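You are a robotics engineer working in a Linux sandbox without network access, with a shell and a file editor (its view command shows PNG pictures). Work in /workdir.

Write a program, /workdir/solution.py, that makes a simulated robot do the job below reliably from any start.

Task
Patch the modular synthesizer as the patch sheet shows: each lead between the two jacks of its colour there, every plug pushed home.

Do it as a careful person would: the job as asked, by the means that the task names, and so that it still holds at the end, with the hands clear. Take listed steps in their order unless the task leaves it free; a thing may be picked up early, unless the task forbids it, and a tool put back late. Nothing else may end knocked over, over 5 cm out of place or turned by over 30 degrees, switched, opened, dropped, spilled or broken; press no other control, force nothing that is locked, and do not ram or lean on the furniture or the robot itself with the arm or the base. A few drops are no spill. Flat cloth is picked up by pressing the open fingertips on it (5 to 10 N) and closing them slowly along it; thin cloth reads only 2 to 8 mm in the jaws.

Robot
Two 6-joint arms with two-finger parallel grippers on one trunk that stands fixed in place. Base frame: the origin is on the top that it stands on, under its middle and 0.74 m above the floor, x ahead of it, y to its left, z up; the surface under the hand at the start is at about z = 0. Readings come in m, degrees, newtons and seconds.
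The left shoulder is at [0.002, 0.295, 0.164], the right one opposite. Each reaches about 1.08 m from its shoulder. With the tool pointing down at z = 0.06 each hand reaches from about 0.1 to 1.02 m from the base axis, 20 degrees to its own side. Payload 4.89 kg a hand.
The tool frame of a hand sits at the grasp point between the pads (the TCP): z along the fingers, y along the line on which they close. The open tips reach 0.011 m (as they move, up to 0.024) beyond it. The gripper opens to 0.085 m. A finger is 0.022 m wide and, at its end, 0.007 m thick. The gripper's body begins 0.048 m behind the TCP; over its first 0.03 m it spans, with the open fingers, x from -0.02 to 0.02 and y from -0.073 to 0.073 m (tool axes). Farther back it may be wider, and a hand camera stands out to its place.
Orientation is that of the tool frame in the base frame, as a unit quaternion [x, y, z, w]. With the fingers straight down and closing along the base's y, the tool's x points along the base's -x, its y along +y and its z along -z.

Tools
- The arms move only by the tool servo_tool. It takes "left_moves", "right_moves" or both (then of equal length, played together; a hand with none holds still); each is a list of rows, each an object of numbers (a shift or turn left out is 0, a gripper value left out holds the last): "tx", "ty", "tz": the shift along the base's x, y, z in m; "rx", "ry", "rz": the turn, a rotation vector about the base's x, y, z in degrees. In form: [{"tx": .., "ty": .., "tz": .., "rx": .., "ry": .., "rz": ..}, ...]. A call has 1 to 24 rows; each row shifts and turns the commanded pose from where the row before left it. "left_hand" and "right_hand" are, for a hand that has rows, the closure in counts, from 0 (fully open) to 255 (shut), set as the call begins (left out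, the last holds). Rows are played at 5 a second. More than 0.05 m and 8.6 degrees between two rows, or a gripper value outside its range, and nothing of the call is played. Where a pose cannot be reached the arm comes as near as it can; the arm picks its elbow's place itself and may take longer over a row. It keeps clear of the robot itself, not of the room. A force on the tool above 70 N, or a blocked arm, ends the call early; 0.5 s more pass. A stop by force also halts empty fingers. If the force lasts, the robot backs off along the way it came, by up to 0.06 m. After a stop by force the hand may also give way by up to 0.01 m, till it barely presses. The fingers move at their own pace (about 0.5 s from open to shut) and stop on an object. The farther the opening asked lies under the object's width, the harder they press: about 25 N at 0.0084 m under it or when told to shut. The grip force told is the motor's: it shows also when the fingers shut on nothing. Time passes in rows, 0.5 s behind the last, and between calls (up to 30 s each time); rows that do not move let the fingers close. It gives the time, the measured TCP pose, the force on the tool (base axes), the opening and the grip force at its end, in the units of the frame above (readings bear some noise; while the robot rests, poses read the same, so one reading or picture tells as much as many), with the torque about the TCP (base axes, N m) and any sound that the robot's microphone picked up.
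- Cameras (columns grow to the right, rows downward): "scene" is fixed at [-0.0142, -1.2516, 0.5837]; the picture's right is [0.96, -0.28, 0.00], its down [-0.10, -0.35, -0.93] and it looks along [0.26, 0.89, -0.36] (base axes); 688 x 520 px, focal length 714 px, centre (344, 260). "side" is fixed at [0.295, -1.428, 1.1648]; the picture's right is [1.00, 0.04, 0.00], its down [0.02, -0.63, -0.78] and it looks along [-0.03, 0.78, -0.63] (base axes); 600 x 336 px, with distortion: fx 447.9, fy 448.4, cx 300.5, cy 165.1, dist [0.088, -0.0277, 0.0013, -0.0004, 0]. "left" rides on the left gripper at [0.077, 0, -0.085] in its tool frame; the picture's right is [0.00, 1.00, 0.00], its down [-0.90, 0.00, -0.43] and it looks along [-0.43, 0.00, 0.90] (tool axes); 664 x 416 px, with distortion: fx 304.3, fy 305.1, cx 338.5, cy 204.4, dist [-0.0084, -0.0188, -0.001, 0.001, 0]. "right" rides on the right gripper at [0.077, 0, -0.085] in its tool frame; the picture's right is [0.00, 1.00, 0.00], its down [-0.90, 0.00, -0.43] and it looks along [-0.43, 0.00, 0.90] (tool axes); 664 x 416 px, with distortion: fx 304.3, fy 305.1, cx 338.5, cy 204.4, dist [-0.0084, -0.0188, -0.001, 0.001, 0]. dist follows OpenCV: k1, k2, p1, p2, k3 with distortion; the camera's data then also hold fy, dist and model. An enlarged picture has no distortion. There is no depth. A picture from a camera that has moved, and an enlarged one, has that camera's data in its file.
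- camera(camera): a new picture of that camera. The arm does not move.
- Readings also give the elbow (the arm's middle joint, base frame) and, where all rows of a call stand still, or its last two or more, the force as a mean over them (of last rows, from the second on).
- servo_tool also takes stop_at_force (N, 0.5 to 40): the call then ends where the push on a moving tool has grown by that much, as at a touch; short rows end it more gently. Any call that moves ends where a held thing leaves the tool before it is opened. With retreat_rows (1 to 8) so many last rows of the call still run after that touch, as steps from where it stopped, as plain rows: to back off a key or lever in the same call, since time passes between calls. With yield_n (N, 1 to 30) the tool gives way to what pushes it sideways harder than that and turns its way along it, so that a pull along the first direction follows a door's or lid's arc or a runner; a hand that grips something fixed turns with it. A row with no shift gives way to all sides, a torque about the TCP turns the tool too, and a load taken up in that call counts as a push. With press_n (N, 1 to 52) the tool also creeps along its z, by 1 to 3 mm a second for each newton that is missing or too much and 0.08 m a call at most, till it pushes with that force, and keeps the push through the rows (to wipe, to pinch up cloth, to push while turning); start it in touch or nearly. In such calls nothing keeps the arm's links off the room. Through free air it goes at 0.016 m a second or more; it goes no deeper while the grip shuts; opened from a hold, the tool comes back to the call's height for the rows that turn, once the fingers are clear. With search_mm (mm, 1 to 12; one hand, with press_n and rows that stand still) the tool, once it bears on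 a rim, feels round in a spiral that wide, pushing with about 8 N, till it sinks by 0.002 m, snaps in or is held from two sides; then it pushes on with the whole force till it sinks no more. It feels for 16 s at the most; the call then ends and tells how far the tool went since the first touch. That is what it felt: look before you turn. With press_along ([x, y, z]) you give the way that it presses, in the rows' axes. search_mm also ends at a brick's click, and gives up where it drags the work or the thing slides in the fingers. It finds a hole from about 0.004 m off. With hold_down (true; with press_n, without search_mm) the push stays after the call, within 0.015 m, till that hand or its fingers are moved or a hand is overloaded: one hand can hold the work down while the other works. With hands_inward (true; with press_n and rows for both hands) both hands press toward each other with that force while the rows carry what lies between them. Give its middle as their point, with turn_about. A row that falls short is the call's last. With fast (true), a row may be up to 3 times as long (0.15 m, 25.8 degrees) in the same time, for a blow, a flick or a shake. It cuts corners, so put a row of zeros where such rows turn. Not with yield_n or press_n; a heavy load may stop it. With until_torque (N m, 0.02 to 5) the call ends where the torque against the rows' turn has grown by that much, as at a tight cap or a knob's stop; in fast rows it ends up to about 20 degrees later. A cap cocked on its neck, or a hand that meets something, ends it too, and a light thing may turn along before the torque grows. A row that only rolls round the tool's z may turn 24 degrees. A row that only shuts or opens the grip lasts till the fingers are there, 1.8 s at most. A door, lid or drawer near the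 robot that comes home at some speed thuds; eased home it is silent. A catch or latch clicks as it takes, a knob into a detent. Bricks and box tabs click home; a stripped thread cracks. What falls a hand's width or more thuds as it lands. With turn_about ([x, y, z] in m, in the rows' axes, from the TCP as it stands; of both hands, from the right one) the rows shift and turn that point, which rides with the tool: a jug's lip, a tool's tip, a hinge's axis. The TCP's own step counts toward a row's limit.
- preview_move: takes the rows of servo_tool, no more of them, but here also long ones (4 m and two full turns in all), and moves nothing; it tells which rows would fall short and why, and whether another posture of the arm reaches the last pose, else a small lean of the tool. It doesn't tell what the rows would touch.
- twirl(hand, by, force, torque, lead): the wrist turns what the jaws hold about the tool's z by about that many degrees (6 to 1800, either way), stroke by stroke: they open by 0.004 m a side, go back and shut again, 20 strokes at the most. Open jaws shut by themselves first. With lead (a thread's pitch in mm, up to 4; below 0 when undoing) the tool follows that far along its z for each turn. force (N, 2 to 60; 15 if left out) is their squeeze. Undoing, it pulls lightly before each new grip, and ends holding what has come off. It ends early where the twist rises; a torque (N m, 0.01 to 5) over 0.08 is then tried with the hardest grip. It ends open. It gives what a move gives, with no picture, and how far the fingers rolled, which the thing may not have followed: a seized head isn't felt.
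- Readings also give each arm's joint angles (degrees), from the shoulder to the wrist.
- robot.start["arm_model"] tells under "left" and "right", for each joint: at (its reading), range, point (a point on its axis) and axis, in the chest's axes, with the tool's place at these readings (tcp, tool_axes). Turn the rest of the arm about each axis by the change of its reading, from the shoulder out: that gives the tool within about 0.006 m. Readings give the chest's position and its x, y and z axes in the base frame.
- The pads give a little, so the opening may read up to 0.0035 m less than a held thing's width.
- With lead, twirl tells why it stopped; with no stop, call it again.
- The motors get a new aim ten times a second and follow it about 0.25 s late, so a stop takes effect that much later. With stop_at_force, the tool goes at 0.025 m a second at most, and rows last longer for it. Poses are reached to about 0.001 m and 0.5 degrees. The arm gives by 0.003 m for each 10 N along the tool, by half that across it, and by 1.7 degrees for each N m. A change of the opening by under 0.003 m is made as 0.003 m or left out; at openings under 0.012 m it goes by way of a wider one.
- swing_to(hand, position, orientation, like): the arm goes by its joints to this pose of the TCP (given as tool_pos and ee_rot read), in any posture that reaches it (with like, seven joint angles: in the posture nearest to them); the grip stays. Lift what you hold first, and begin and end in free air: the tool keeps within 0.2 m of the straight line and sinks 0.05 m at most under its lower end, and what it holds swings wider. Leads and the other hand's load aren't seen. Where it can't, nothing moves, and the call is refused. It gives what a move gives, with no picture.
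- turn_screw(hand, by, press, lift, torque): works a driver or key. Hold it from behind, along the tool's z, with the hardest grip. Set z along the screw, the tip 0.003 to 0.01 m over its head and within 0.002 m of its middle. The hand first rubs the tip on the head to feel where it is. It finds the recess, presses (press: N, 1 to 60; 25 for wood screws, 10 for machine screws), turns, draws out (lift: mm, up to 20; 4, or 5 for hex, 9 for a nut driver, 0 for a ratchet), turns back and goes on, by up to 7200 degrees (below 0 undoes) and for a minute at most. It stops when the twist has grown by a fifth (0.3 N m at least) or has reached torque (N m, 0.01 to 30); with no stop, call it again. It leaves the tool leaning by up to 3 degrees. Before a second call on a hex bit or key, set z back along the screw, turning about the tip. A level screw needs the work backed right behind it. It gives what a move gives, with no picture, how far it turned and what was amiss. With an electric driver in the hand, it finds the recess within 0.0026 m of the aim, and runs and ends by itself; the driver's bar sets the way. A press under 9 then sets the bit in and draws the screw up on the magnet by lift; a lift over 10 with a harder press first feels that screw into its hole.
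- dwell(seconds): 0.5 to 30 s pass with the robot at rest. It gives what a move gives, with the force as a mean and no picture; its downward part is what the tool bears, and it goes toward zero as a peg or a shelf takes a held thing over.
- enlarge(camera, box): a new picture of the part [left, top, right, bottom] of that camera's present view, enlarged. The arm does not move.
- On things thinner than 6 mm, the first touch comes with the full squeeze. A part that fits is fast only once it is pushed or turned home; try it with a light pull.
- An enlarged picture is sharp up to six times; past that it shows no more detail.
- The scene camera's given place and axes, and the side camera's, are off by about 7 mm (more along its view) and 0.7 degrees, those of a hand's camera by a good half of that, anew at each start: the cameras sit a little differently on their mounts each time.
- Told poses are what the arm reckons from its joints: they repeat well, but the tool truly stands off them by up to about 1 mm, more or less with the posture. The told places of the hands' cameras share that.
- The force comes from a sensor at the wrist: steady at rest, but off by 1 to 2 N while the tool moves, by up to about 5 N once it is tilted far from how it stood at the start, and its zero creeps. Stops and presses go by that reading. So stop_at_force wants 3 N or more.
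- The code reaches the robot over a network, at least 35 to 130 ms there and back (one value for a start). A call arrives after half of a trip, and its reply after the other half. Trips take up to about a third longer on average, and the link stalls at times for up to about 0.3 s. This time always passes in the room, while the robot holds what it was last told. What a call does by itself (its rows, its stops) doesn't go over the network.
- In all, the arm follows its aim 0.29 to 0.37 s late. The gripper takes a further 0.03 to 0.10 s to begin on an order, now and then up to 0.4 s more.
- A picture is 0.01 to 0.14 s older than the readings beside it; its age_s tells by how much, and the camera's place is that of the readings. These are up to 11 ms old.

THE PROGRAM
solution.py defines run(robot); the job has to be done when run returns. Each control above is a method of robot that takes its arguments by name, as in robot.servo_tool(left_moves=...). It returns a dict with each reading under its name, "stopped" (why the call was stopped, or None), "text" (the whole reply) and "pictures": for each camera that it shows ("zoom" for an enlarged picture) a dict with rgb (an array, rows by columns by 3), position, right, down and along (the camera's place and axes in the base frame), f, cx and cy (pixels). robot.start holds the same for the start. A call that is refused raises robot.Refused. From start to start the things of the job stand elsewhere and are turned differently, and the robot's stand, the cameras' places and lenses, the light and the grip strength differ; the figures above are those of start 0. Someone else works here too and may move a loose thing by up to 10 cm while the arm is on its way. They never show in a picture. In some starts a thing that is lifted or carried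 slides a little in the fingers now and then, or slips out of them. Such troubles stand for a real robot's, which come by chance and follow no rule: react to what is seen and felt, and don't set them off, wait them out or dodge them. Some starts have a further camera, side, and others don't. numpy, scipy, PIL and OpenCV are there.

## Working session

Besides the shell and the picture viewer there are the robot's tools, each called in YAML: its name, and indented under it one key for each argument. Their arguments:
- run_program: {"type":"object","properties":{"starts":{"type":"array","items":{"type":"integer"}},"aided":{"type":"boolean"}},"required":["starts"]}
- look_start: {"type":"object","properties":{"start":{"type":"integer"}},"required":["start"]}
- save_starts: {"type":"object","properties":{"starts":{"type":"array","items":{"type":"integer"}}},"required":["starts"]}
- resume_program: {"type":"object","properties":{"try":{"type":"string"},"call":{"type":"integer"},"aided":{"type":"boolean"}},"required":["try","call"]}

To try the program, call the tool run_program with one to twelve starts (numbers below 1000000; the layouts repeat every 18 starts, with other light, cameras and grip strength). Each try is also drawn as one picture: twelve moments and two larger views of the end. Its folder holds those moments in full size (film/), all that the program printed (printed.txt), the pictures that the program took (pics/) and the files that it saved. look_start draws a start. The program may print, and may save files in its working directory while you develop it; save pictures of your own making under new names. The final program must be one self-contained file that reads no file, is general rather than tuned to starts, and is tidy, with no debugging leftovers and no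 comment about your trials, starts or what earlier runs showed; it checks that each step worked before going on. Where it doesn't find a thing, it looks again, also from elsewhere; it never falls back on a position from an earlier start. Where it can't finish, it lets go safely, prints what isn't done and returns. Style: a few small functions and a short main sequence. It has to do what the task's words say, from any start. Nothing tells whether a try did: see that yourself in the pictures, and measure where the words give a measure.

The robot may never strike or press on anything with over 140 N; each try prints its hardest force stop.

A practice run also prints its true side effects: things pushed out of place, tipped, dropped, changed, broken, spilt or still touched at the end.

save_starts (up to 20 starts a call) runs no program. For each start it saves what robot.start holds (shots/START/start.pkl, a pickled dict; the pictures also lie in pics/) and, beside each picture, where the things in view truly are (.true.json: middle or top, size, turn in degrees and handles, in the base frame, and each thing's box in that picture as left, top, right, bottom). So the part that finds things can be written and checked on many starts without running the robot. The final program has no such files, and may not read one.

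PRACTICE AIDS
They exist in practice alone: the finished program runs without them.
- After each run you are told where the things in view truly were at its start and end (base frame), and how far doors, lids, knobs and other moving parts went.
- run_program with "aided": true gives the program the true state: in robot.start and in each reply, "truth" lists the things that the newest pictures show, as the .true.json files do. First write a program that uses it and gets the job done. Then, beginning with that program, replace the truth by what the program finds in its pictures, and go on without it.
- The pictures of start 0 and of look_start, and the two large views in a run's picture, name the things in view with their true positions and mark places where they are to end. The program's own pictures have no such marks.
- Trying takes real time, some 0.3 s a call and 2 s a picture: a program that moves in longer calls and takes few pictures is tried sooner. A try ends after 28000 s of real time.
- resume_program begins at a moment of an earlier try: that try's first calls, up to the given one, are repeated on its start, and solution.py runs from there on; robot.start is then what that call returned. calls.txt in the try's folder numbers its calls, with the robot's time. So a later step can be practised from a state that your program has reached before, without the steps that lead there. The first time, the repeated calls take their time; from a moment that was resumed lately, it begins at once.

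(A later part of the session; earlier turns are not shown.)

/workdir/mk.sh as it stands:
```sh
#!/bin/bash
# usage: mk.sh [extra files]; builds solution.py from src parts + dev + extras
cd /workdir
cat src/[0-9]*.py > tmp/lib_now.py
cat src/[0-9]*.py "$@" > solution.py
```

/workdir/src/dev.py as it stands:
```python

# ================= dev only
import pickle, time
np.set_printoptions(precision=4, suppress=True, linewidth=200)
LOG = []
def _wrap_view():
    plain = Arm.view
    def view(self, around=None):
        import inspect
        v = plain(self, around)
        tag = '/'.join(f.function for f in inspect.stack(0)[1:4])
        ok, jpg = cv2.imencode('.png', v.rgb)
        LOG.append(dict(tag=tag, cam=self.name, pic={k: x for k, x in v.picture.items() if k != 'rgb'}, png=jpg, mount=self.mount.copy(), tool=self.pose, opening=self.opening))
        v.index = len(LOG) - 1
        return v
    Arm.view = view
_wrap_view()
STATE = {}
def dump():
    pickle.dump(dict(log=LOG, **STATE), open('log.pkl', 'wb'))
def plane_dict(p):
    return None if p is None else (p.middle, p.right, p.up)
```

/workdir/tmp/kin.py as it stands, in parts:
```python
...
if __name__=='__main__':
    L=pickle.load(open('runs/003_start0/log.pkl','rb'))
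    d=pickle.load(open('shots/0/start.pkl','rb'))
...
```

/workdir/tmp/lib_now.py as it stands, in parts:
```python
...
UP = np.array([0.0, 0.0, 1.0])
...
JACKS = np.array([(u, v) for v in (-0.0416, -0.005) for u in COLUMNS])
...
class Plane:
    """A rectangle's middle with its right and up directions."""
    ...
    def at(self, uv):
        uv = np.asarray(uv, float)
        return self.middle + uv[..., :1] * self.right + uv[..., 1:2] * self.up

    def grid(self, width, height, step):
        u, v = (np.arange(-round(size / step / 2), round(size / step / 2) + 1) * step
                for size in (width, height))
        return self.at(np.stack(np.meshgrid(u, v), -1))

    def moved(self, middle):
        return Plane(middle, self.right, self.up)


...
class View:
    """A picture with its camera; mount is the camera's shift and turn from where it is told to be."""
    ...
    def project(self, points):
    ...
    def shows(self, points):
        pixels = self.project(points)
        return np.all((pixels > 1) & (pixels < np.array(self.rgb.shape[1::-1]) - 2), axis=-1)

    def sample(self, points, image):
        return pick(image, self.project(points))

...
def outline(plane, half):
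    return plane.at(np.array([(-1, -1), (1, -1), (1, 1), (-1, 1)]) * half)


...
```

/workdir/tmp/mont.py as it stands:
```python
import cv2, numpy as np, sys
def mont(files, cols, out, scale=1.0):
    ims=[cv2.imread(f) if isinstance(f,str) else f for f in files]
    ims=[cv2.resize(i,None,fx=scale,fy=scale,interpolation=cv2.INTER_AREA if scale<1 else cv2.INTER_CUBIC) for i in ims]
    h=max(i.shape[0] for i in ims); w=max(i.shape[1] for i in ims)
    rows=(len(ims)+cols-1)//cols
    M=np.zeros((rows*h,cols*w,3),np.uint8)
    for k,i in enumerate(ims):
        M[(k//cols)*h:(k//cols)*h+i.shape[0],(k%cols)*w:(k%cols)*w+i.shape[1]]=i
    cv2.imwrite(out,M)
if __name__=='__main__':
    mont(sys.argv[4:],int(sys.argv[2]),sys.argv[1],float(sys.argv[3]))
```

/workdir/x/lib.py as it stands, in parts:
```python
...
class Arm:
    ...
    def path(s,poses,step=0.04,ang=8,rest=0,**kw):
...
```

```bash
cd /workdir && cat > x/show.py <<'E'
"""show.py RUN COLS SCALE [idx-expr]; RUN = 'last' or folder (or its name under runs/)"""
import pickle,sys,cv2,glob,os
import numpy as np
sys.path.insert(0,'/workdir/tmp')
from mont import mont
def load(d):
    if d=='last': d=sorted(glob.glob('/workdir/runs/*'))[-1]
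    if not os.path.exists(d): d='/workdir/runs/'+d
    D=pickle.load(open(d+'/log.pkl','rb'))
    for e in D['log']:
        e['pic']['rgb']=cv2.imdecode(e['png'],cv2.IMREAD_COLOR)
    return D
if __name__=='__main__':
    L=load(sys.argv[1])['log']
    idx=range(len(L)) if len(sys.argv)<5 else eval(sys.argv[4])
    ims=[]
    for i in [k for k in idx if k<len(L)]:
        im=L[i]['pic']['rgb'][...,::-1].copy()
        if L[i]["pic"]["down"][2]>0.3: im=im[::-1,::-1]
        im=im.copy(); cv2.putText(im,f"{i} {L[i]['tag'][:34]}",(5,22),0,0.8,(0,255,255),2); ims.append(im)
    print(len(L))
    mont(ims,int(sys.argv[2]),'/workdir/tmp/a.png',float(sys.argv[3]))
E
python x/show.py 008_start14 4 0.55
```

```text
18
```

View /workdir/tmp/a.png

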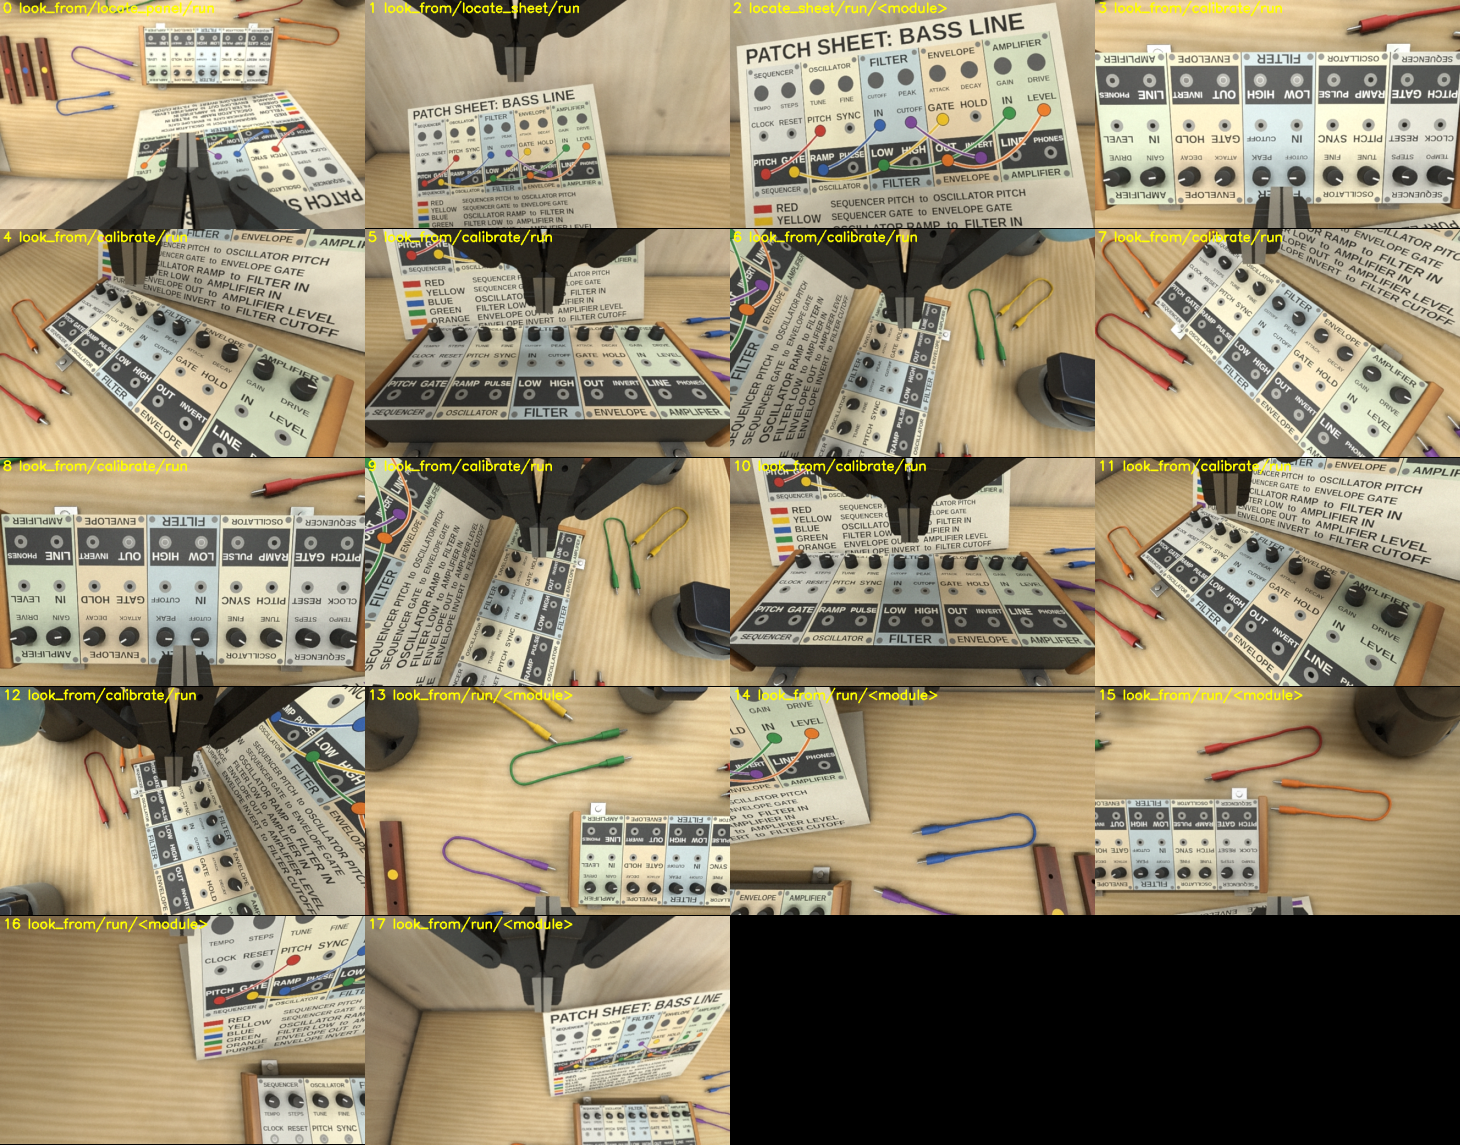

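run_program:
  starts: [19,20,21,22,23,24,25,26]

```text
start 19: the program ran to its end; ended at 70 s after 41 calls; force stops 0; side effects: none; picture: runs/009_start19/film.png
truly, at the start (base frame, m): red patch lead middle [0.236, 0.181, 0.003]; red plug middle [0.211, 0.087, 0.006], turned 138.0 degrees; red plug middle [0.251, 0.085, 0.006], turned 144.0 degrees; yellow patch lead middle [0.287, -0.355, 0.003]; yellow plug middle [0.215, -0.29, 0.006], turned 162.0 degrees; yellow plug middle [0.247, -0.266, 0.006], turned 46.0 degrees; blue patch lead middle [0.475, -0.398, 0.003]; blue plug middle [0.458, -0.303, 0.006], turned 56.0 degrees; blue plug middle [0.498, -0.303, 0.006], turned 151.0 degrees; green patch lead middle [0.245, -0.275, 0.004]; green plug middle [0.202, -0.186, 0.006], turned 115.0 degrees; green plug middle [0.242, -0.182, 0.006], turned 175.0 degrees; orange patch lead middle [0.381, 0.248, 0.003]; orange plug middle [0.408, 0.155, 0.006], turned 160.0 degrees; orange plug middle [0.443, 0.174, 0.006], turned 49.0 degrees; purple patch lead middle [0.414, -0.392, 0.003]
truly, at the end (base frame, m): red patch lead middle [0.236, 0.181, 0.003]; red plug middle [0.211, 0.087, 0.006], turned 138.0 degrees; red plug middle [0.251, 0.085, 0.006], turned 144.0 degrees; yellow patch lead middle [0.287, -0.355, 0.003]; yellow plug middle [0.215, -0.29, 0.006], turned 162.0 degrees; yellow plug middle [0.247, -0.266, 0.006], turned 46.0 degrees; blue patch lead middle [0.475, -0.398, 0.003]; blue plug middle [0.458, -0.303, 0.006], turned 56.0 degrees; blue plug middle [0.498, -0.303, 0.006], turned 151.0 degrees; green patch lead middle [0.245, -0.275, 0.004]; green plug middle [0.202, -0.186, 0.006], turned 115.0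 degrees; green plug middle [0.242, -0.182, 0.006], turned 175.0 degrees; orange patch lead middle [0.381, 0.248, 0.003]; orange plug middle [0.408, 0.155, 0.006], turned 160.0 degrees; orange plug middle [0.443, 0.174, 0.006], turned 49.0 degrees; purple patch lead middle [0.414, -0.392, 0.003]
panel [ 0.3683 -0.0499  0.049 ] -0.022288599831634004 rough [ 0.372 -0.047  0.05 ] sheet [ 0.6252 -0.102   0.1669] -1.2499999999999987
mounts [-0.002  -0.0042 -0.0004  0.0009  0.0007 -0.0018] [ 0.001   0.0005  0.0029 -0.0009  0.0031 -0.0041]
cpu 4.219492560999999

start 20: the program ran to its end; ended at 70 s after 41 calls; force stops 0; side effects: none; picture: runs/009_start20/film.png
truly, at the start (base frame, m): red patch lead middle [0.198, 0.231, 0.003]; red plug middle [0.153, 0.145, 0.006], turned 125.0 degrees; red plug middle [0.191, 0.134, 0.006], turned 131.0 degrees; yellow patch lead middle [0.089, -0.194, 0.003]; yellow plug middle [0.055, -0.104, 0.006], turned 153.0 degrees; yellow plug middle [0.094, -0.098, 0.006], turned 27.0 degrees; blue patch lead middle [0.523, -0.281, 0.003]; blue plug middle [0.483, -0.192, 0.006], turned 93.0 degrees; blue plug middle [0.522, -0.183, 0.006], turned 163.0 degrees; green patch lead middle [0.202, -0.218, 0.003]; green plug middle [0.156, -0.133, 0.006], turned 53.0 degrees; green plug middle [0.195, -0.122, 0.006], turned 159.0 degrees; orange patch lead middle [0.338, 0.361, 0.003]; orange plug middle [0.342, 0.264, 0.006], turned 146.0 degrees; orange plug middle [0.381, 0.273, 0.006], turned 35.0 degrees; purple patch lead middle [0.403, -0.281, 0.003]
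truly, at the end (base frame, m): red patch lead middle [0.198, 0.231, 0.003]; red plug middle [0.153, 0.145, 0.006], turned 125.0 degrees; red plug middle [0.191, 0.134, 0.006], turned 131.0 degrees; yellow patch lead middle [0.089, -0.194, 0.003]; yellow plug middle [0.055, -0.104, 0.006], turned 153.0 degrees; yellow plug middle [0.094, -0.098, 0.006], turned 27.0 degrees; blue patch lead middle [0.523, -0.281, 0.003]; blue plug middle [0.483, -0.192, 0.006], turned 93.0 degrees; blue plug middle [0.522, -0.183, 0.006], turned 163.0 degrees; green patch lead middle [0.202, -0.218, 0.003]; green plug middle [0.156, -0.133, 0.006], turned 53.0 degrees; green plug middle [0.195, -0.122, 0.006], turned 159.0 degrees; orange patch lead middle [0.338, 0.361, 0.003]; orange plug middle [0.342, 0.264, 0.006], turned 146.0 degrees; orange plug middle [0.381, 0.273, 0.006], turned 35.0 degrees; purple patch lead middle [0.403, -0.281, 0.003]
panel [0.3181 0.0504 0.0492] 0.01543185155747238 rough [0.314 0.056 0.05 ] sheet [0.5272 0.0958 0.1692] 5.4999999999999885
mounts [-0.0032  0.0002  0.0109  0.0017  0.0026 -0.003 ] [-0.002  -0.0019 -0.0019  0.0075  0.0005  0.0095]
cpu 4.354912708

start 21: the program ran to its end; ended at 70 s after 41 calls; force stops 0; side effects: none; picture: runs/009_start21/film.png
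truly, at the start (base frame, m): red patch lead middle [0.172, 0.245, 0.003]; red plug middle [0.11, 0.171, 0.006], turned 113.0 degrees; red plug middle [0.145, 0.152, 0.006], turned 119.0 degrees; yellow patch lead middle [0.22, -0.205, 0.003]; yellow plug middle [0.169, -0.124, 0.006], turned 170.0 degrees; yellow plug middle [0.206, -0.108, 0.006], turned 33.0 degrees; blue patch lead middle [0.425, -0.294, 0.003]; blue plug middle [0.435, -0.201, 0.006], turned 125.0 degrees; blue plug middle [0.474, -0.207, 0.006], turned 145.0 degrees; green patch lead middle [0.287, -0.275, 0.003]; green plug middle [0.247, -0.186, 0.006], turned 63.0 degrees; green plug middle [0.286, -0.178, 0.006], turned 165.0 degrees; orange patch lead middle [0.233, 0.334, 0.003]; purple patch lead middle [0.355, -0.295, 0.003]; purple plug middle [0.337, -0.199, 0.006], turned 26.0 degrees; purple plug middle [0.377, -0.202, 0.006], turned 63.0 degrees
truly, at the end (base frame, m): red patch lead middle [0.172, 0.245, 0.003]; red plug middle [0.11, 0.171, 0.006], turned 113.0 degrees; red plug middle [0.145, 0.152, 0.006], turned 119.0 degrees; yellow patch lead middle [0.22, -0.205, 0.003]; yellow plug middle [0.169, -0.124, 0.006], turned 170.0 degrees; yellow plug middle [0.206, -0.108, 0.006], turned 33.0 degrees; blue patch lead middle [0.425, -0.294, 0.003]; blue plug middle [0.435, -0.201, 0.006], turned 125.0 degrees; blue plug middle [0.474, -0.207, 0.006], turned 145.0 degrees; green patch lead middle [0.287, -0.275, 0.003]; green plug middle [0.247, -0.186, 0.006], turned 63.0 degrees; green plug middle [0.286, -0.178, 0.006], turned 165.0 degrees; orange patch lead middle [0.233, 0.334, 0.003]; orange plug middle [0.234, 0.236, 0.006], turned 144.0 degrees; orange plug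 middle [0.273, 0.245, 0.006], turned 33.0 degrees; purple patch lead middle [0.355, -0.295, 0.003]
panel [0.3179 0.0496 0.0492] -0.04991314002107919 rough [0.318 0.053 0.05 ] sheet [0.5612 0.0857 0.1669] 1.2499999999999987
mounts [-0.0038 -0.0014  0.0031  0.0017  0.0012 -0.004 ] [-0.0006 -0.0026  0.0021 -0.0032 -0.0104  0.0019]
cpu 4.610675067

start 22: the program ran to its end; ended at 72 s after 42 calls; force stops 0; side effects: none; picture: runs/009_start22/film.png
truly, at the start (base frame, m): red patch lead middle [0.303, 0.381, 0.003]; red plug middle [0.267, 0.291, 0.006], turned 131.0 degrees; red plug middle [0.306, 0.284, 0.006], turned 137.0 degrees; yellow patch lead middle [0.232, -0.213, 0.003]; yellow plug middle [0.171, -0.139, 0.006], turned 76.0 degrees; yellow plug middle [0.207, -0.12, 0.006], turned 52.0 degrees; blue patch lead middle [0.485, -0.218, 0.003]; blue plug middle [0.46, -0.125, 0.006], turned 84.0 degrees; blue plug middle [0.5, -0.122, 0.006], turned 154.0 degrees; green patch lead middle [0.282, -0.24, 0.004]; green plug middle [0.267, -0.146, 0.006], turned -172.0 degrees; green plug middle [0.304, -0.143, 0.005], turned 175.0 degrees; orange patch lead middle [0.43, 0.343, 0.003]; orange plug middle [0.432, 0.246, 0.006], turned 145.0 degrees; orange plug middle [0.471, 0.255, 0.006], turned 34.0 degrees; purple patch lead middle [0.345, -0.246, 0.003]
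truly, at the end (base frame, m): red patch lead middle [0.303, 0.381, 0.003]; red plug middle [0.267, 0.291, 0.006], turned 131.0 degrees; red plug middle [0.306, 0.284, 0.006], turned 137.0 degrees; yellow patch lead middle [0.232, -0.213, 0.003]; yellow plug middle [0.171, -0.139, 0.006], turned 76.0 degrees; yellow plug middle [0.207, -0.12, 0.006], turned 52.0 degrees; blue patch lead middle [0.485, -0.218, 0.003]; blue plug middle [0.46, -0.125, 0.006], turned 84.0 degrees; blue plug middle [0.5, -0.122, 0.006], turned 154.0 degrees; green patch lead middle [0.282, -0.24, 0.004]; green plug middle [0.267, -0.146, 0.006], turned -172.0 degrees; green plug middle [0.304, -0.143, 0.005], turned 175.0 degrees; orange patch lead middle [0.43, 0.343, 0.003]; orange plug middle [0.432, 0.246, 0.006], turned 145.0 degrees; orange plug middle [0.471, 0.255, 0.006], turned 34.0 degrees; purple patch lead middle [0.345, -0.246, 0.003]
panel [0.368  0.0499 0.049 ] 0.0815515020825357 rough [0.37  0.044 0.05 ] sheet [0.6248 0.0453 0.1692] -0.7500000000000042
mounts [ 0.0015 -0.0018  0.0056 -0.0013 -0.01    0.0035] [ 0.0005 -0.0003  0.0021 -0.0081  0.0019  0.007 ]
cpu 4.18188401

start 23: the program ran to its end; ended at 71 s after 41 calls; force stops 0; side effects: none; picture: runs/009_start23/film.png
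truly, at the start (base frame, m): red patch lead middle [0.224, 0.276, 0.003]; red plug middle [0.182, 0.188, 0.006], turned 127.0 degrees; red plug middle [0.221, 0.179, 0.006], turned 133.0 degrees; yellow patch lead middle [0.212, -0.313, 0.003]; yellow plug middle [0.182, -0.225, 0.006], turned 172.0 degrees; yellow plug middle [0.22, -0.215, 0.006], turned 22.0 degrees; blue patch lead middle [0.462, -0.398, 0.003]; blue plug middle [0.455, -0.302, 0.006], turned 72.0 degrees; blue plug middle [0.495, -0.307, 0.006], turned 143.0 degrees; green patch lead middle [0.256, -0.394, 0.003]; green plug middle [0.242, -0.297, 0.006], turned 83.0 degrees; green plug middle [0.282, -0.3, 0.006], turned 148.0 degrees; orange patch lead middle [0.387, 0.31, 0.003]; orange plug middle [0.361, 0.217, 0.006], turned 128.0 degrees; orange plug middle [0.401, 0.214, 0.006], turned 17.0 degrees; purple patch lead middle [0.328, -0.342, 0.003]
truly, at the end (base frame, m): red patch lead middle [0.224, 0.276, 0.003]; red plug middle [0.182, 0.188, 0.006], turned 127.0 degrees; red plug middle [0.221, 0.179, 0.006], turned 133.0 degrees; yellow patch lead middle [0.212, -0.313, 0.003]; yellow plug middle [0.182, -0.225, 0.006], turned 172.0 degrees; yellow plug middle [0.22, -0.215, 0.006], turned 22.0 degrees; blue patch lead middle [0.462, -0.398, 0.003]; blue plug middle [0.455, -0.302, 0.006], turned 72.0 degrees; blue plug middle [0.495, -0.307, 0.006], turned 143.0 degrees; green patch lead middle [0.256, -0.394, 0.003]; green plug middle [0.242, -0.297, 0.006], turned 83.0 degrees; green plug middle [0.282, -0.3, 0.006], turned 148.0 degrees; orange patch lead middle [0.387, 0.31, 0.003]; orange plug middle [0.361, 0.217, 0.006], turned 128.0 degrees; orange plug middle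 [0.401, 0.214, 0.006], turned 17.0 degrees; purple patch lead middle [0.328, -0.342, 0.003]
panel [ 0.318  -0.05    0.0492] -0.005893621765547128 rough [ 0.319 -0.05   0.05 ] sheet [ 0.544  -0.0237  0.1669] 1.2499999999999987
mounts [ 0.0023 -0.0011  0.0029  0.0002  0.005   0.0047] [-0.      0.0021  0.0037  0.0029  0.0024  0.0017]
cpu 4.545604208

start 24: the program ran to its end; ended at 71 s after 41 calls; force stops 0; side effects: none; picture: runs/009_start24/film.png
truly, at the start (base frame, m): red patch lead middle [0.161, 0.273, 0.003]; red plug middle [0.127, 0.182, 0.006], turned 132.0 degrees; red plug middle [0.166, 0.176, 0.006], turned 138.0 degrees; yellow patch lead middle [0.171, -0.237, 0.003]; yellow plug middle [0.135, -0.147, 0.006], turned 154.0 degrees; yellow plug middle [0.174, -0.14, 0.006], turned 28.0 degrees; blue patch lead middle [0.606, -0.255, 0.003]; blue plug middle [0.548, -0.178, 0.006], turned 106.0 degrees; blue plug middle [0.584, -0.161, 0.006], turned 176.0 degrees; green patch lead middle [0.313, -0.276, 0.003]; green plug middle [0.307, -0.179, 0.006], turned 22.0 degrees; green plug middle [0.346, -0.185, 0.006], turned 143.0 degrees; orange patch lead middle [0.391, 0.395, 0.003]; orange plug middle [0.416, 0.301, 0.006], turned 159.0 degrees; orange plug middle [0.452, 0.32, 0.006], turned 48.0 degrees; purple patch lead middle [0.374, -0.311, 0.003]
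truly, at the end (base frame, m): red patch lead middle [0.161, 0.273, 0.003]; red plug middle [0.127, 0.182, 0.006], turned 132.0 degrees; red plug middle [0.166, 0.176, 0.006], turned 138.0 degrees; yellow patch lead middle [0.171, -0.237, 0.003]; yellow plug middle [0.135, -0.147, 0.006], turned 154.0 degrees; yellow plug middle [0.174, -0.14, 0.006], turned 28.0 degrees; blue patch lead middle [0.606, -0.255, 0.003]; blue plug middle [0.548, -0.178, 0.006], turned 106.0 degrees; blue plug middle [0.584, -0.161, 0.006], turned 176.0 degrees; green patch lead middle [0.313, -0.276, 0.003]; green plug middle [0.307, -0.179, 0.006], turned 22.0 degrees; green plug middle [0.346, -0.185, 0.006], turned 143.0 degrees; orange patch lead middle [0.391, 0.395, 0.003]; orange plug middle [0.416, 0.301, 0.006], turned 159.0 degrees; orange plug middle [0.452, 0.32, 0.006], turned 48.0 degrees; purple patch lead middle [0.374, -0.311, 0.003]
panel [0.3681 0.0496 0.048 ] -0.0390644029546491 rough [0.368 0.053 0.05 ] sheet [0.6008 0.1303 0.1635] -0.24999999999999717
mounts [-0.0033  0.0033  0.0019 -0.0113  0.0009 -0.0017] [-0.0002  0.0061  0.0027 -0.001  -0.003   0.011 ]
cpu 4.552701186999999

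start 25: the program ran to its end; ended at 68 s after 41 calls; force stops 0; side effects: none; picture: runs/009_start25/film.png
truly, at the start (base frame, m): red patch lead middle [0.12, 0.219, 0.003]; red plug middle [0.152, 0.127, 0.006], turned 172.0 degrees; red plug middle [0.186, 0.147, 0.006], turned 178.0 degrees; yellow patch lead middle [0.206, -0.383, 0.003]; yellow plug middle [0.194, -0.287, 0.006], turned 139.0 degrees; yellow plug middle [0.234, -0.291, 0.006], turned 13.0 degrees; blue patch lead middle [0.489, -0.338, 0.003]; blue plug middle [0.528, -0.249, 0.006], turned -17.0 degrees; blue plug middle [0.56, -0.272, 0.006], turned 125.0 degrees; green patch lead middle [0.307, -0.337, 0.003]; green plug middle [0.276, -0.245, 0.006], turned 44.0 degrees; green plug middle [0.316, -0.241, 0.006], turned 150.0 degrees; orange patch lead middle [0.41, 0.303, 0.003]; orange plug middle [0.399, 0.207, 0.006], turned 137.0 degrees; orange plug middle [0.438, 0.21, 0.006], turned 26.0 degrees; purple patch lead middle [0.474, -0.349, 0.006]
truly, at the end (base frame, m): red patch lead middle [0.12, 0.219, 0.003]; red plug middle [0.152, 0.127, 0.006], turned 172.0 degrees; red plug middle [0.186, 0.147, 0.006], turned 178.0 degrees; yellow patch lead middle [0.206, -0.383, 0.003]; yellow plug middle [0.194, -0.287, 0.006], turned 139.0 degrees; yellow plug middle [0.234, -0.291, 0.006], turned 13.0 degrees; blue patch lead middle [0.489, -0.338, 0.003]; blue plug middle [0.528, -0.249, 0.006], turned -17.0 degrees; blue plug middle [0.56, -0.272, 0.006], turned 125.0 degrees; green patch lead middle [0.307, -0.337, 0.003]; green plug middle [0.276, -0.245, 0.006], turned 44.0 degrees; green plug middle [0.316, -0.241, 0.006], turned 150.0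 degrees; orange patch lead middle [0.41, 0.303, 0.003]; orange plug middle [0.399, 0.207, 0.006], turned 137.0 degrees; orange plug middle [0.438, 0.21, 0.006], turned 26.0 degrees; purple patch lead middle [0.474, -0.349, 0.006]
panel [ 0.368  -0.0496  0.0487] 0.04427877996835817 rough [ 0.367 -0.051  0.05 ] sheet [0.6198 0.0241 0.1669] -2.7499999999999942
mounts [ 0.0014 -0.0016  0.0017  0.0012 -0.0016  0.0061] [ 0.0011 -0.0014  0.0035  0.0011  0.0011  0.0016]
cpu 4.271525508

start 26: the program ran to its end; ended at 70 s after 41 calls; force stops 0; side effects: none; picture: runs/009_start26/film.png
truly, at the start (base frame, m): red patch lead middle [0.215, 0.165, 0.003]; red plug middle [0.213, 0.068, 0.006], turned 152.0 degrees; red plug middle [0.252, 0.075, 0.006], turned 158.0 degrees; yellow patch lead middle [0.228, -0.375, 0.003]; yellow plug middle [0.193, -0.285, 0.006], turned 121.0 degrees; yellow plug middle [0.232, -0.278, 0.006], turned 63.0 degrees; blue patch lead middle [0.536, -0.437, 0.003]; blue plug middle [0.475, -0.362, 0.006], turned 108.0 degrees; blue plug middle [0.51, -0.343, 0.006], turned 178.0 degrees; green patch lead middle [0.266, -0.457, 0.003]; green plug middle [0.294, -0.364, 0.006], turned -9.0 degrees; green plug middle [0.329, -0.383, 0.006], turned 109.0 degrees; orange patch lead middle [0.381, 0.209, 0.003]; orange plug middle [0.381, 0.112, 0.006], turned 144.0 degrees; orange plug middle [0.421, 0.121, 0.006], turned 33.0 degrees; purple patch lead middle [0.387, -0.433, 0.003]
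truly, at the end (base frame, m): red patch lead middle [0.215, 0.165, 0.003]; red plug middle [0.213, 0.068, 0.006], turned 152.0 degrees; red plug middle [0.252, 0.075, 0.006], turned 158.0 degrees; yellow patch lead middle [0.228, -0.375, 0.003]; yellow plug middle [0.193, -0.285, 0.006], turned 121.0 degrees; yellow plug middle [0.232, -0.278, 0.006], turned 63.0 degrees; blue patch lead middle [0.536, -0.437, 0.003]; blue plug middle [0.475, -0.362, 0.006], turned 108.0 degrees; blue plug middle [0.51, -0.343, 0.006], turned 178.0 degrees; green patch lead middle [0.266, -0.457, 0.003]; green plug middle [0.294, -0.364, 0.006], turned -9.0 degrees; green plug middle [0.329, -0.383, 0.006], turned 109.0 degrees; orange patch lead middle [0.381, 0.209, 0.003]; orange plug middle [0.381, 0.112, 0.006], turned 144.0 degrees; orange plug middle [0.421, 0.121, 0.006], turned 33.0 degrees; purple patch lead middle [0.387, -0.433, 0.003]
panel [ 0.3681 -0.1     0.049 ] 0.07280589023723547 rough [ 0.364 -0.098  0.05 ] sheet [ 0.5749 -0.0402  0.1601] 7.499999999999991
mounts [-0.0015  0.0024 -0.0016  0.004  -0.0013  0.0034] [-0.0016 -0.0013  0.0028 -0.0024 -0.0033  0.0046]
cpu 4.577906068
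```

```bash
cd /workdir && cat > tmp/t2.py <<'E'
import sys; sys.path[:0]=['tmp','x']
from lib_now import *
from show import load
from mont import mont
import glob
np.set_printoptions(precision=2, suppress=True, linewidth=200)
ims=[];hs=[]
for d in sorted(glob.glob('runs/00[89]_*')):
    D=load(d); L=D['log']
    H=np.zeros((300,300))
    sel=[e for e in L if e['tag'].startswith('look_from/run')][:4]
    for e in sel:
        rgb=cv2.GaussianBlur(e['pic']['rgb'].astype(np.float32),(0,0),0.8)+4
        l=np.log(rgb)
        a=l[...,0]-l[...,1]; b=l[...,1]-l[...,2]
        ok=rgb.max(2)>40
        H+=np.histogram2d(b[ok],a[ok],300,[[-2,2.5],[-2,2.5]])[0]
    im=cv2.applyColorMap(np.uint8(np.clip(np.log1p(H)*55,0,255)),cv2.COLORMAP_INFERNO)[::-1].copy()
    cv2.line(im,(133,0),(133,300),(90,90,90)); cv2.line(im,(0,167),(300,167),(90,90,90))
    cv2.putText(im,d[5:],(5,15),0,0.5,(0,255,255),1)
    hs.append(im)
    ims.append(cv2.resize(sel[0]['pic']['rgb'][...,::-1],(300,188),interpolation=cv2.INTER_AREA))
    ims.append(cv2.resize(sel[2]['pic']['rgb'][...,::-1],(300,188),interpolation=cv2.INTER_AREA))
mont([np.vstack([h,ims[2*k],ims[2*k+1]]) for k,h in enumerate(hs)],5,'tmp/a.png',1.0)
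E
python tmp/t2.py
```

```text
(no output)
```

View /workdir/tmp/a.png

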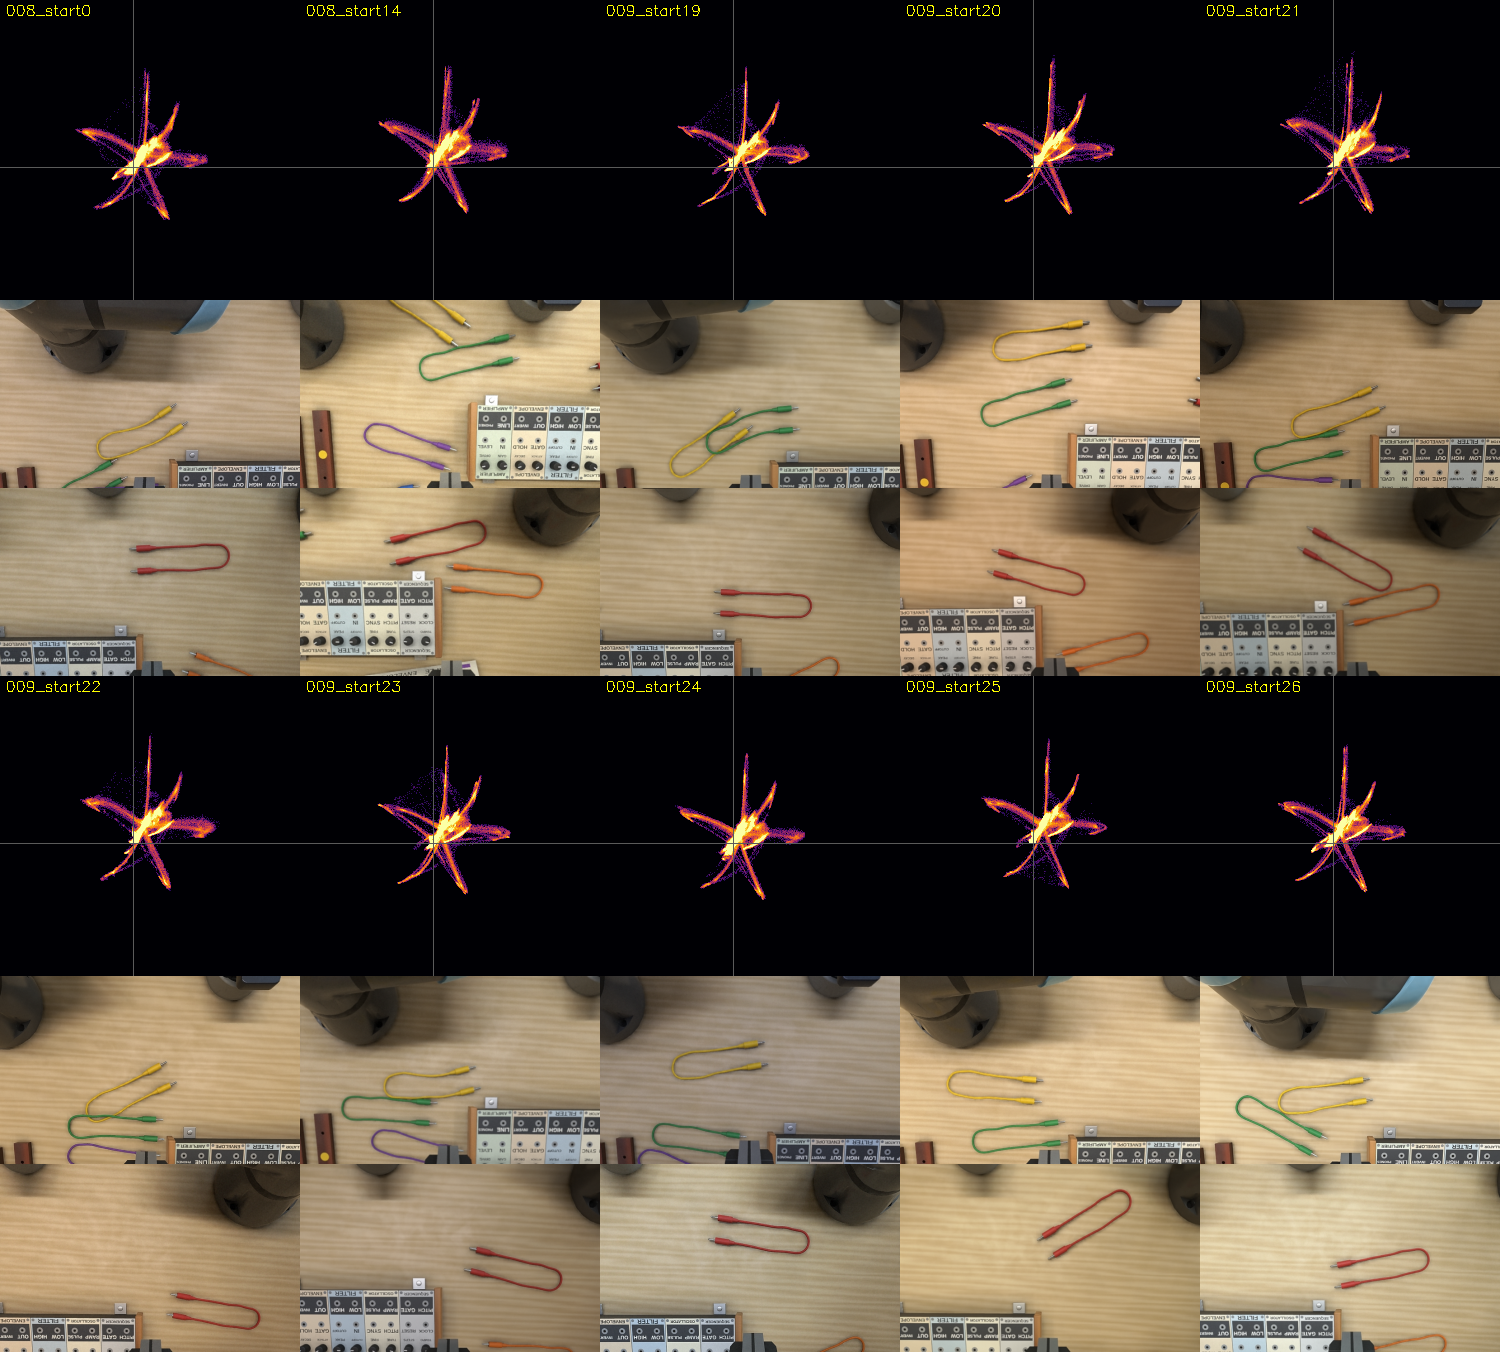

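```bash
cd /workdir && cat > tmp/t3.py <<'E'
import sys; sys.path[:0]=['tmp','x']
from lib_now import *
from show import load
import glob
np.set_printoptions(precision=2, suppress=True, linewidth=220)
def hue(rgb):
    l=np.log(cv2.GaussianBlur(rgb.astype(np.float32),(0,0),0.7)+6)
    return l[...,:2]-l[...,1:]
TIP={'red':(1.0,0),'yellow':(.15,1.35),'orange':(.62,.85),'purple':(.45,-.8),'blue':(-.6,-.68),'green':(-.85,.48)}
res={}
for d in sorted(glob.glob('runs/00[89]_*')):
    D=load(d); L=D['log']; panel=Plane(*D['panel']); sheet=Plane(*D['sheet']); M=dict(zip(('left','right'),D['mounts']))
    W={}
    for e in L:
        if 'calibrate' in e['tag']:
            v=View(e['pic'],M[e['cam']]); g=panel.moved(panel.at((0,0.008))).grid(0.29,0.04,0.002)
            ok=v.shows(g); h=v.sample(g,hue(v.rgb))[ok]; gr=v.sample(g,v.grey)[ok]
            W.setdefault(e['cam'],[]).append(h[gr>np.median(gr)*0.8].mean(0))
    print(d[5:],'white',{k:(np.median(w,0),np.std(w,0).max().round(3)) for k,w in W.items()})
    W={k:np.median(w,0) for k,w in W.items()}
    acc={}
    for e in L:
        v=View(e['pic'],M[e['cam']]); h=hue(v.rgb)-W[e['cam']].astype(np.float32)
        if e['tag'].startswith('look_from/run') and v.rgb.shape[0]==415:
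            keep=np.ones(v.rgb.shape[:2],np.uint8)
            cv2.fillPoly(keep,[v.project(outline(sheet.moved(sheet.at((0,-0.025))),(0.17,0.125))).astype(np.int32)],0)
            for c,t in TIP.items():
                t=np.array(t); m=(np.linalg.norm(h-t,axis=2)<0.36*np.linalg.norm(t)).astype(np.uint8)*keep
                m=cv2.morphologyEx(m,cv2.MORPH_CLOSE,np.ones((5,5)))
                core=cv2.distanceTransform(m,cv2.DIST_L2,3)>2.5
                acc.setdefault(c,[]).append(h[core])
            acc.setdefault('desk',[]).append(np.median(h.reshape(-1,2),0)[None])
        if 'calibrate' in e['tag']:
            pts=panel.at([(u,w) for u in(-.156,.156) for w in np.linspace(-.05,.05,30)])+0.004*UP
            acc.setdefault('cheek',[]).append(v.sample(pts,h)[v.shows(pts)])
        if e['tag'].startswith('locate_sheet'):
            hs=v.sample(sheet.at(JACKS),cv2.GaussianBlur(h,(0,0),2))
            for c,j in dict(red=12,yellow=16,blue=14,green=18,orange=19,purple=15).items(): acc['s'+c]=[hs[j][None]]
    for c in acc: res.setdefault(c,[]).append(np.median(np.vstack(acc[c]),0))
    res.setdefault('cheek95',[]).append(np.percentile(np.vstack(acc['cheek']),97,axis=0))
for c,r in res.items():
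    r=np.array(r); print(c,np.nanmedian(r,0),np.nanmin(r,0),np.nanmax(r,0))
E
python tmp/t3.py 2>&1 | grep -v Warn
```

```text
008_start0 white {'left': (array([-0.03,  0.02], dtype=float32), np.float32(0.004)), 'right': (array([0.01, 0.01], dtype=float32), np.float32(0.006))}
008_start14 white {'left': (array([0.01, 0.11], dtype=float32), np.float32(0.008)), 'right': (array([0.01, 0.1 ], dtype=float32), np.float32(0.008))}
009_start19 white {'left': (array([0.  , 0.06], dtype=float32), np.float32(0.006)), 'right': (array([-0.01,  0.06], dtype=float32), np.float32(0.006))}
009_start20 white {'left': (array([0.08, 0.13], dtype=float32), np.float32(0.005)), 'right': (array([0.05, 0.09], dtype=float32), np.float32(0.009))}
009_start21 white {'left': (array([0.02, 0.11], dtype=float32), np.float32(0.006)), 'right': (array([0.06, 0.13], dtype=float32), np.float32(0.011))}
009_start22 white {'left': (array([0.05, 0.1 ], dtype=float32), np.float32(0.009)), 'right': (array([0.04, 0.1 ], dtype=float32), np.float32(0.011))}
009_start23 white {'left': (array([0.01, 0.03], dtype=float32), np.float32(0.01)), 'right': (array([-0.  ,  0.04], dtype=float32), np.float32(0.012))}
009_start24 white {'left': (array([-0.04,  0.  ], dtype=float32), np.float32(0.01)), 'right': (array([-0.02, -0.05], dtype=float32), np.float32(0.013))}
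009_start25 white {'left': (array([0.02, 0.13], dtype=float32), np.float32(0.005)), 'right': (array([0.03, 0.09], dtype=float32), np.float32(0.008))}
009_start26 white {'left': (array([-0.03,  0.05], dtype=float32), np.float32(0.006)), 'right': (array([-0.01,  0.05], dtype=float32), np.float32(0.009))}
sred [1.02 0.05] [0.13 0.03] [1.07 0.06]
syellow [0.18 1.3 ] [0.17 1.07] [0.19 1.36]
sblue [-0.49 -0.6 ] [-0.52 -0.63] [-0.24 -0.39]
sgreen [-0.78  0.51] [-0.79  0.29] [-0.39  0.53]
sorange [0.6  0.82] [0.2  0.27] [0.64 0.85]
spurple [ 0.46 -0.75] [ 0.3  -0.79] [ 0.49 -0.57]
cheek [0.34 0.41] [0.33 0.39] [0.35 0.41]
red [0.92 0.03] [0.89 0.01] [0.99 0.05]
yellow [0.19 1.07] [0.17 1.02] [0.19 1.17]
orange [0.61 0.67] [0.58 0.64] [0.63 0.69]
purple [ 0.42 -0.69] [ 0.38 -0.71] [ 0.43 -0.67]
blue [-0.37 -0.56] [-0.4  -0.57] [-0.35 -0.53]
green [-0.65  0.43] [-0.67  0.42] [-0.62  0.46]
desk [0.13 0.18] [0.12 0.17] [0.13 0.19]
cheek95 [0.4  0.48] [0.39 0.46] [0.4  0.48]
```

```bash
cd /workdir && cat x/e3.py; sed -n 1,200p x/lib.py | grep -n "def " ; grep -h -i -E "search|sank|heard|stopp" runs/00[4-7]*/printed.txt | sort | uniq -c | sort -rn | head -20
```

```text
def run(robot):
    L=Arm(robot,'left'); Rr=Arm(robot,'right')
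    face=np.array([0.0049,0.0007,0.0331])
    f0=L.p+L.R@face
    box=(250,190,425,300)
    say=lambda i: L.say(str(i))
    L.servo([np.zeros(6)]*3,hand=200); say('open')
    tgt=f0+UP*0.0275-L.R@[0.011,0.0007,0.0238]
    L.go(L.p+UP*(tgt[2]-L.p[2]),step=0.01)
    L.go(tgt,rest=2); say('up'); shot(robot,'left',box,'up',L)
    L.servo([np.zeros(6)]*3,hand=255); say('shut'); shot(robot,'left',box,'shut',L)
    L.servo([np.zeros(6)]*10,press_n=26,press_along=[0,0,-1]); say('press'); shot(robot,'left',box,'pressed',L)
    L.servo([np.zeros(6)]*3,hand=200); say('open')
    L.go(L.p-L.R[:,2]*0.08,step=0.01,rest=3); L.say('back'); shot(robot,'left',(250,150,425,260),'back',L)
    L.go([0.3,0.0,0.3]); L.goj(np.array([0.36,0.1,0.33]),frame([0,0,-1],[0,1,0]),hand=220,rest=3)
    Rr.go(Rr.p+[0,0,0.15]); Rr.goj(*look(np.array([0.36,-0.25,0.42]),[0.36,0.1,0.42],[-1,0,0]),rest=3)
    shot(robot,'right',(190,70,490,320),'side',L)
    L.goj(L.p,frame([0,0,-1],[1,0,0]),rest=3); shot(robot,'right',(190,70,490,320),'front11',L)
    L.go(L.p,hand=180,rest=3); shot(robot,'right',(190,70,490,320),'front25',L)
    L.goj(*look(np.array([0.45,0.3,0.55]),[0.45,0.3,0],[0,1,0]),hand=255,rest=3); shot(robot,'left')
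    Rr.goj(*look(np.array([0.45,-0.45,0.55]),[0.45,-0.45,0],[0,1,0]),hand=255,rest=3); shot(robot,'right')
    Rr.goj(*look(np.array([0.35,-0.35,0.35]),[0.,0,0.25],[1,1,0]),rest=3); shot(robot,'right')
    L.goj(*look(np.array([0.3,0.1,0.5]),[0.15,0,0],[0,1,0]),rest=3); shot(robot,'left')
    dump()
6:def unit(v):
8:def frame(z,y):
10:def turn(axis,deg):
12:def fk(s,q):
26:def ik(s,p,R):
41:    def __init__(s,pic,fix=np.zeros(6)):
49:    def project(s,P):
54:    def sample(s,P,img=None):
59:def grid(c,ex,ey,w,h,res):
63:def look(eye,at,right):
68:    def __init__(s,robot,side):
71:    def read(s,r):
76:    def servo(s,rows,hand=None,**kw):
80:    def path(s,poses,step=0.04,ang=8,rest=0,**kw):
93:    def go(s,p,R=None,**kw):
95:    def joints(s,q,**kw):
98:    def goj(s,p,R,**kw):
100:    def say(s,tag=''):
102:def shot(robot,cam,box=None,tag='',arm=None):
107:def dump():
109:def grasp_frame(a,alpha,n=UP,flip=False):
      1 touch left t 16.7 p [0.3877 0.1787 0.0246] F [-0.2  0.1 -2.5] M [-0.35, 0.14, 0.0] w 0.0247 g 0.4 stopped in row 5 (left hand): the force on the tool changed by as much as was asked; the commanded pose now lies on the row's line, as far along as the tool got | stopped in row 5 (left hand): the force on the tool changed by as much as was asked; the commanded pose now lies on the row's line, as far along as the tool got
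      1 stopped stopped in row 5 (left hand): the force on the tool changed by as much as was asked; the commanded pose now lies on the row's line, as far along as the tool got
      1 search left t 42.3 p [ 0.3058 -0.1418  0.0781] F [0.4 1.  1.2] M [-0.1, 0.06, -0.15] w 0.0109 g 24.8 stopped in row 2 (left hand): it sank and bears again, or is held from two sides; the commanded pose is now the measured one | the left tool went since the first touch: [0.0, 0.0002, -0.0078] / stopped in row 2 (left hand): it sank and bears again, or is held from two sides; the commanded pose is now the measured one
      1 press left t 51.0 p [ 0.316  -0.1441  0.0984] F [-2.2  3.8 26.2] M [-0.09, -0.17, -0.13] w 0.0075 g 25.1 None | heard: snap
      1 9 [ 0.3267 -0.1449  0.0584] [3.3 1.1 0.8] ['heard: pop']
      1 6 [ 0.3264 -0.145   0.048 ] [1.  2.4 8.8] ['heard: snap']
```

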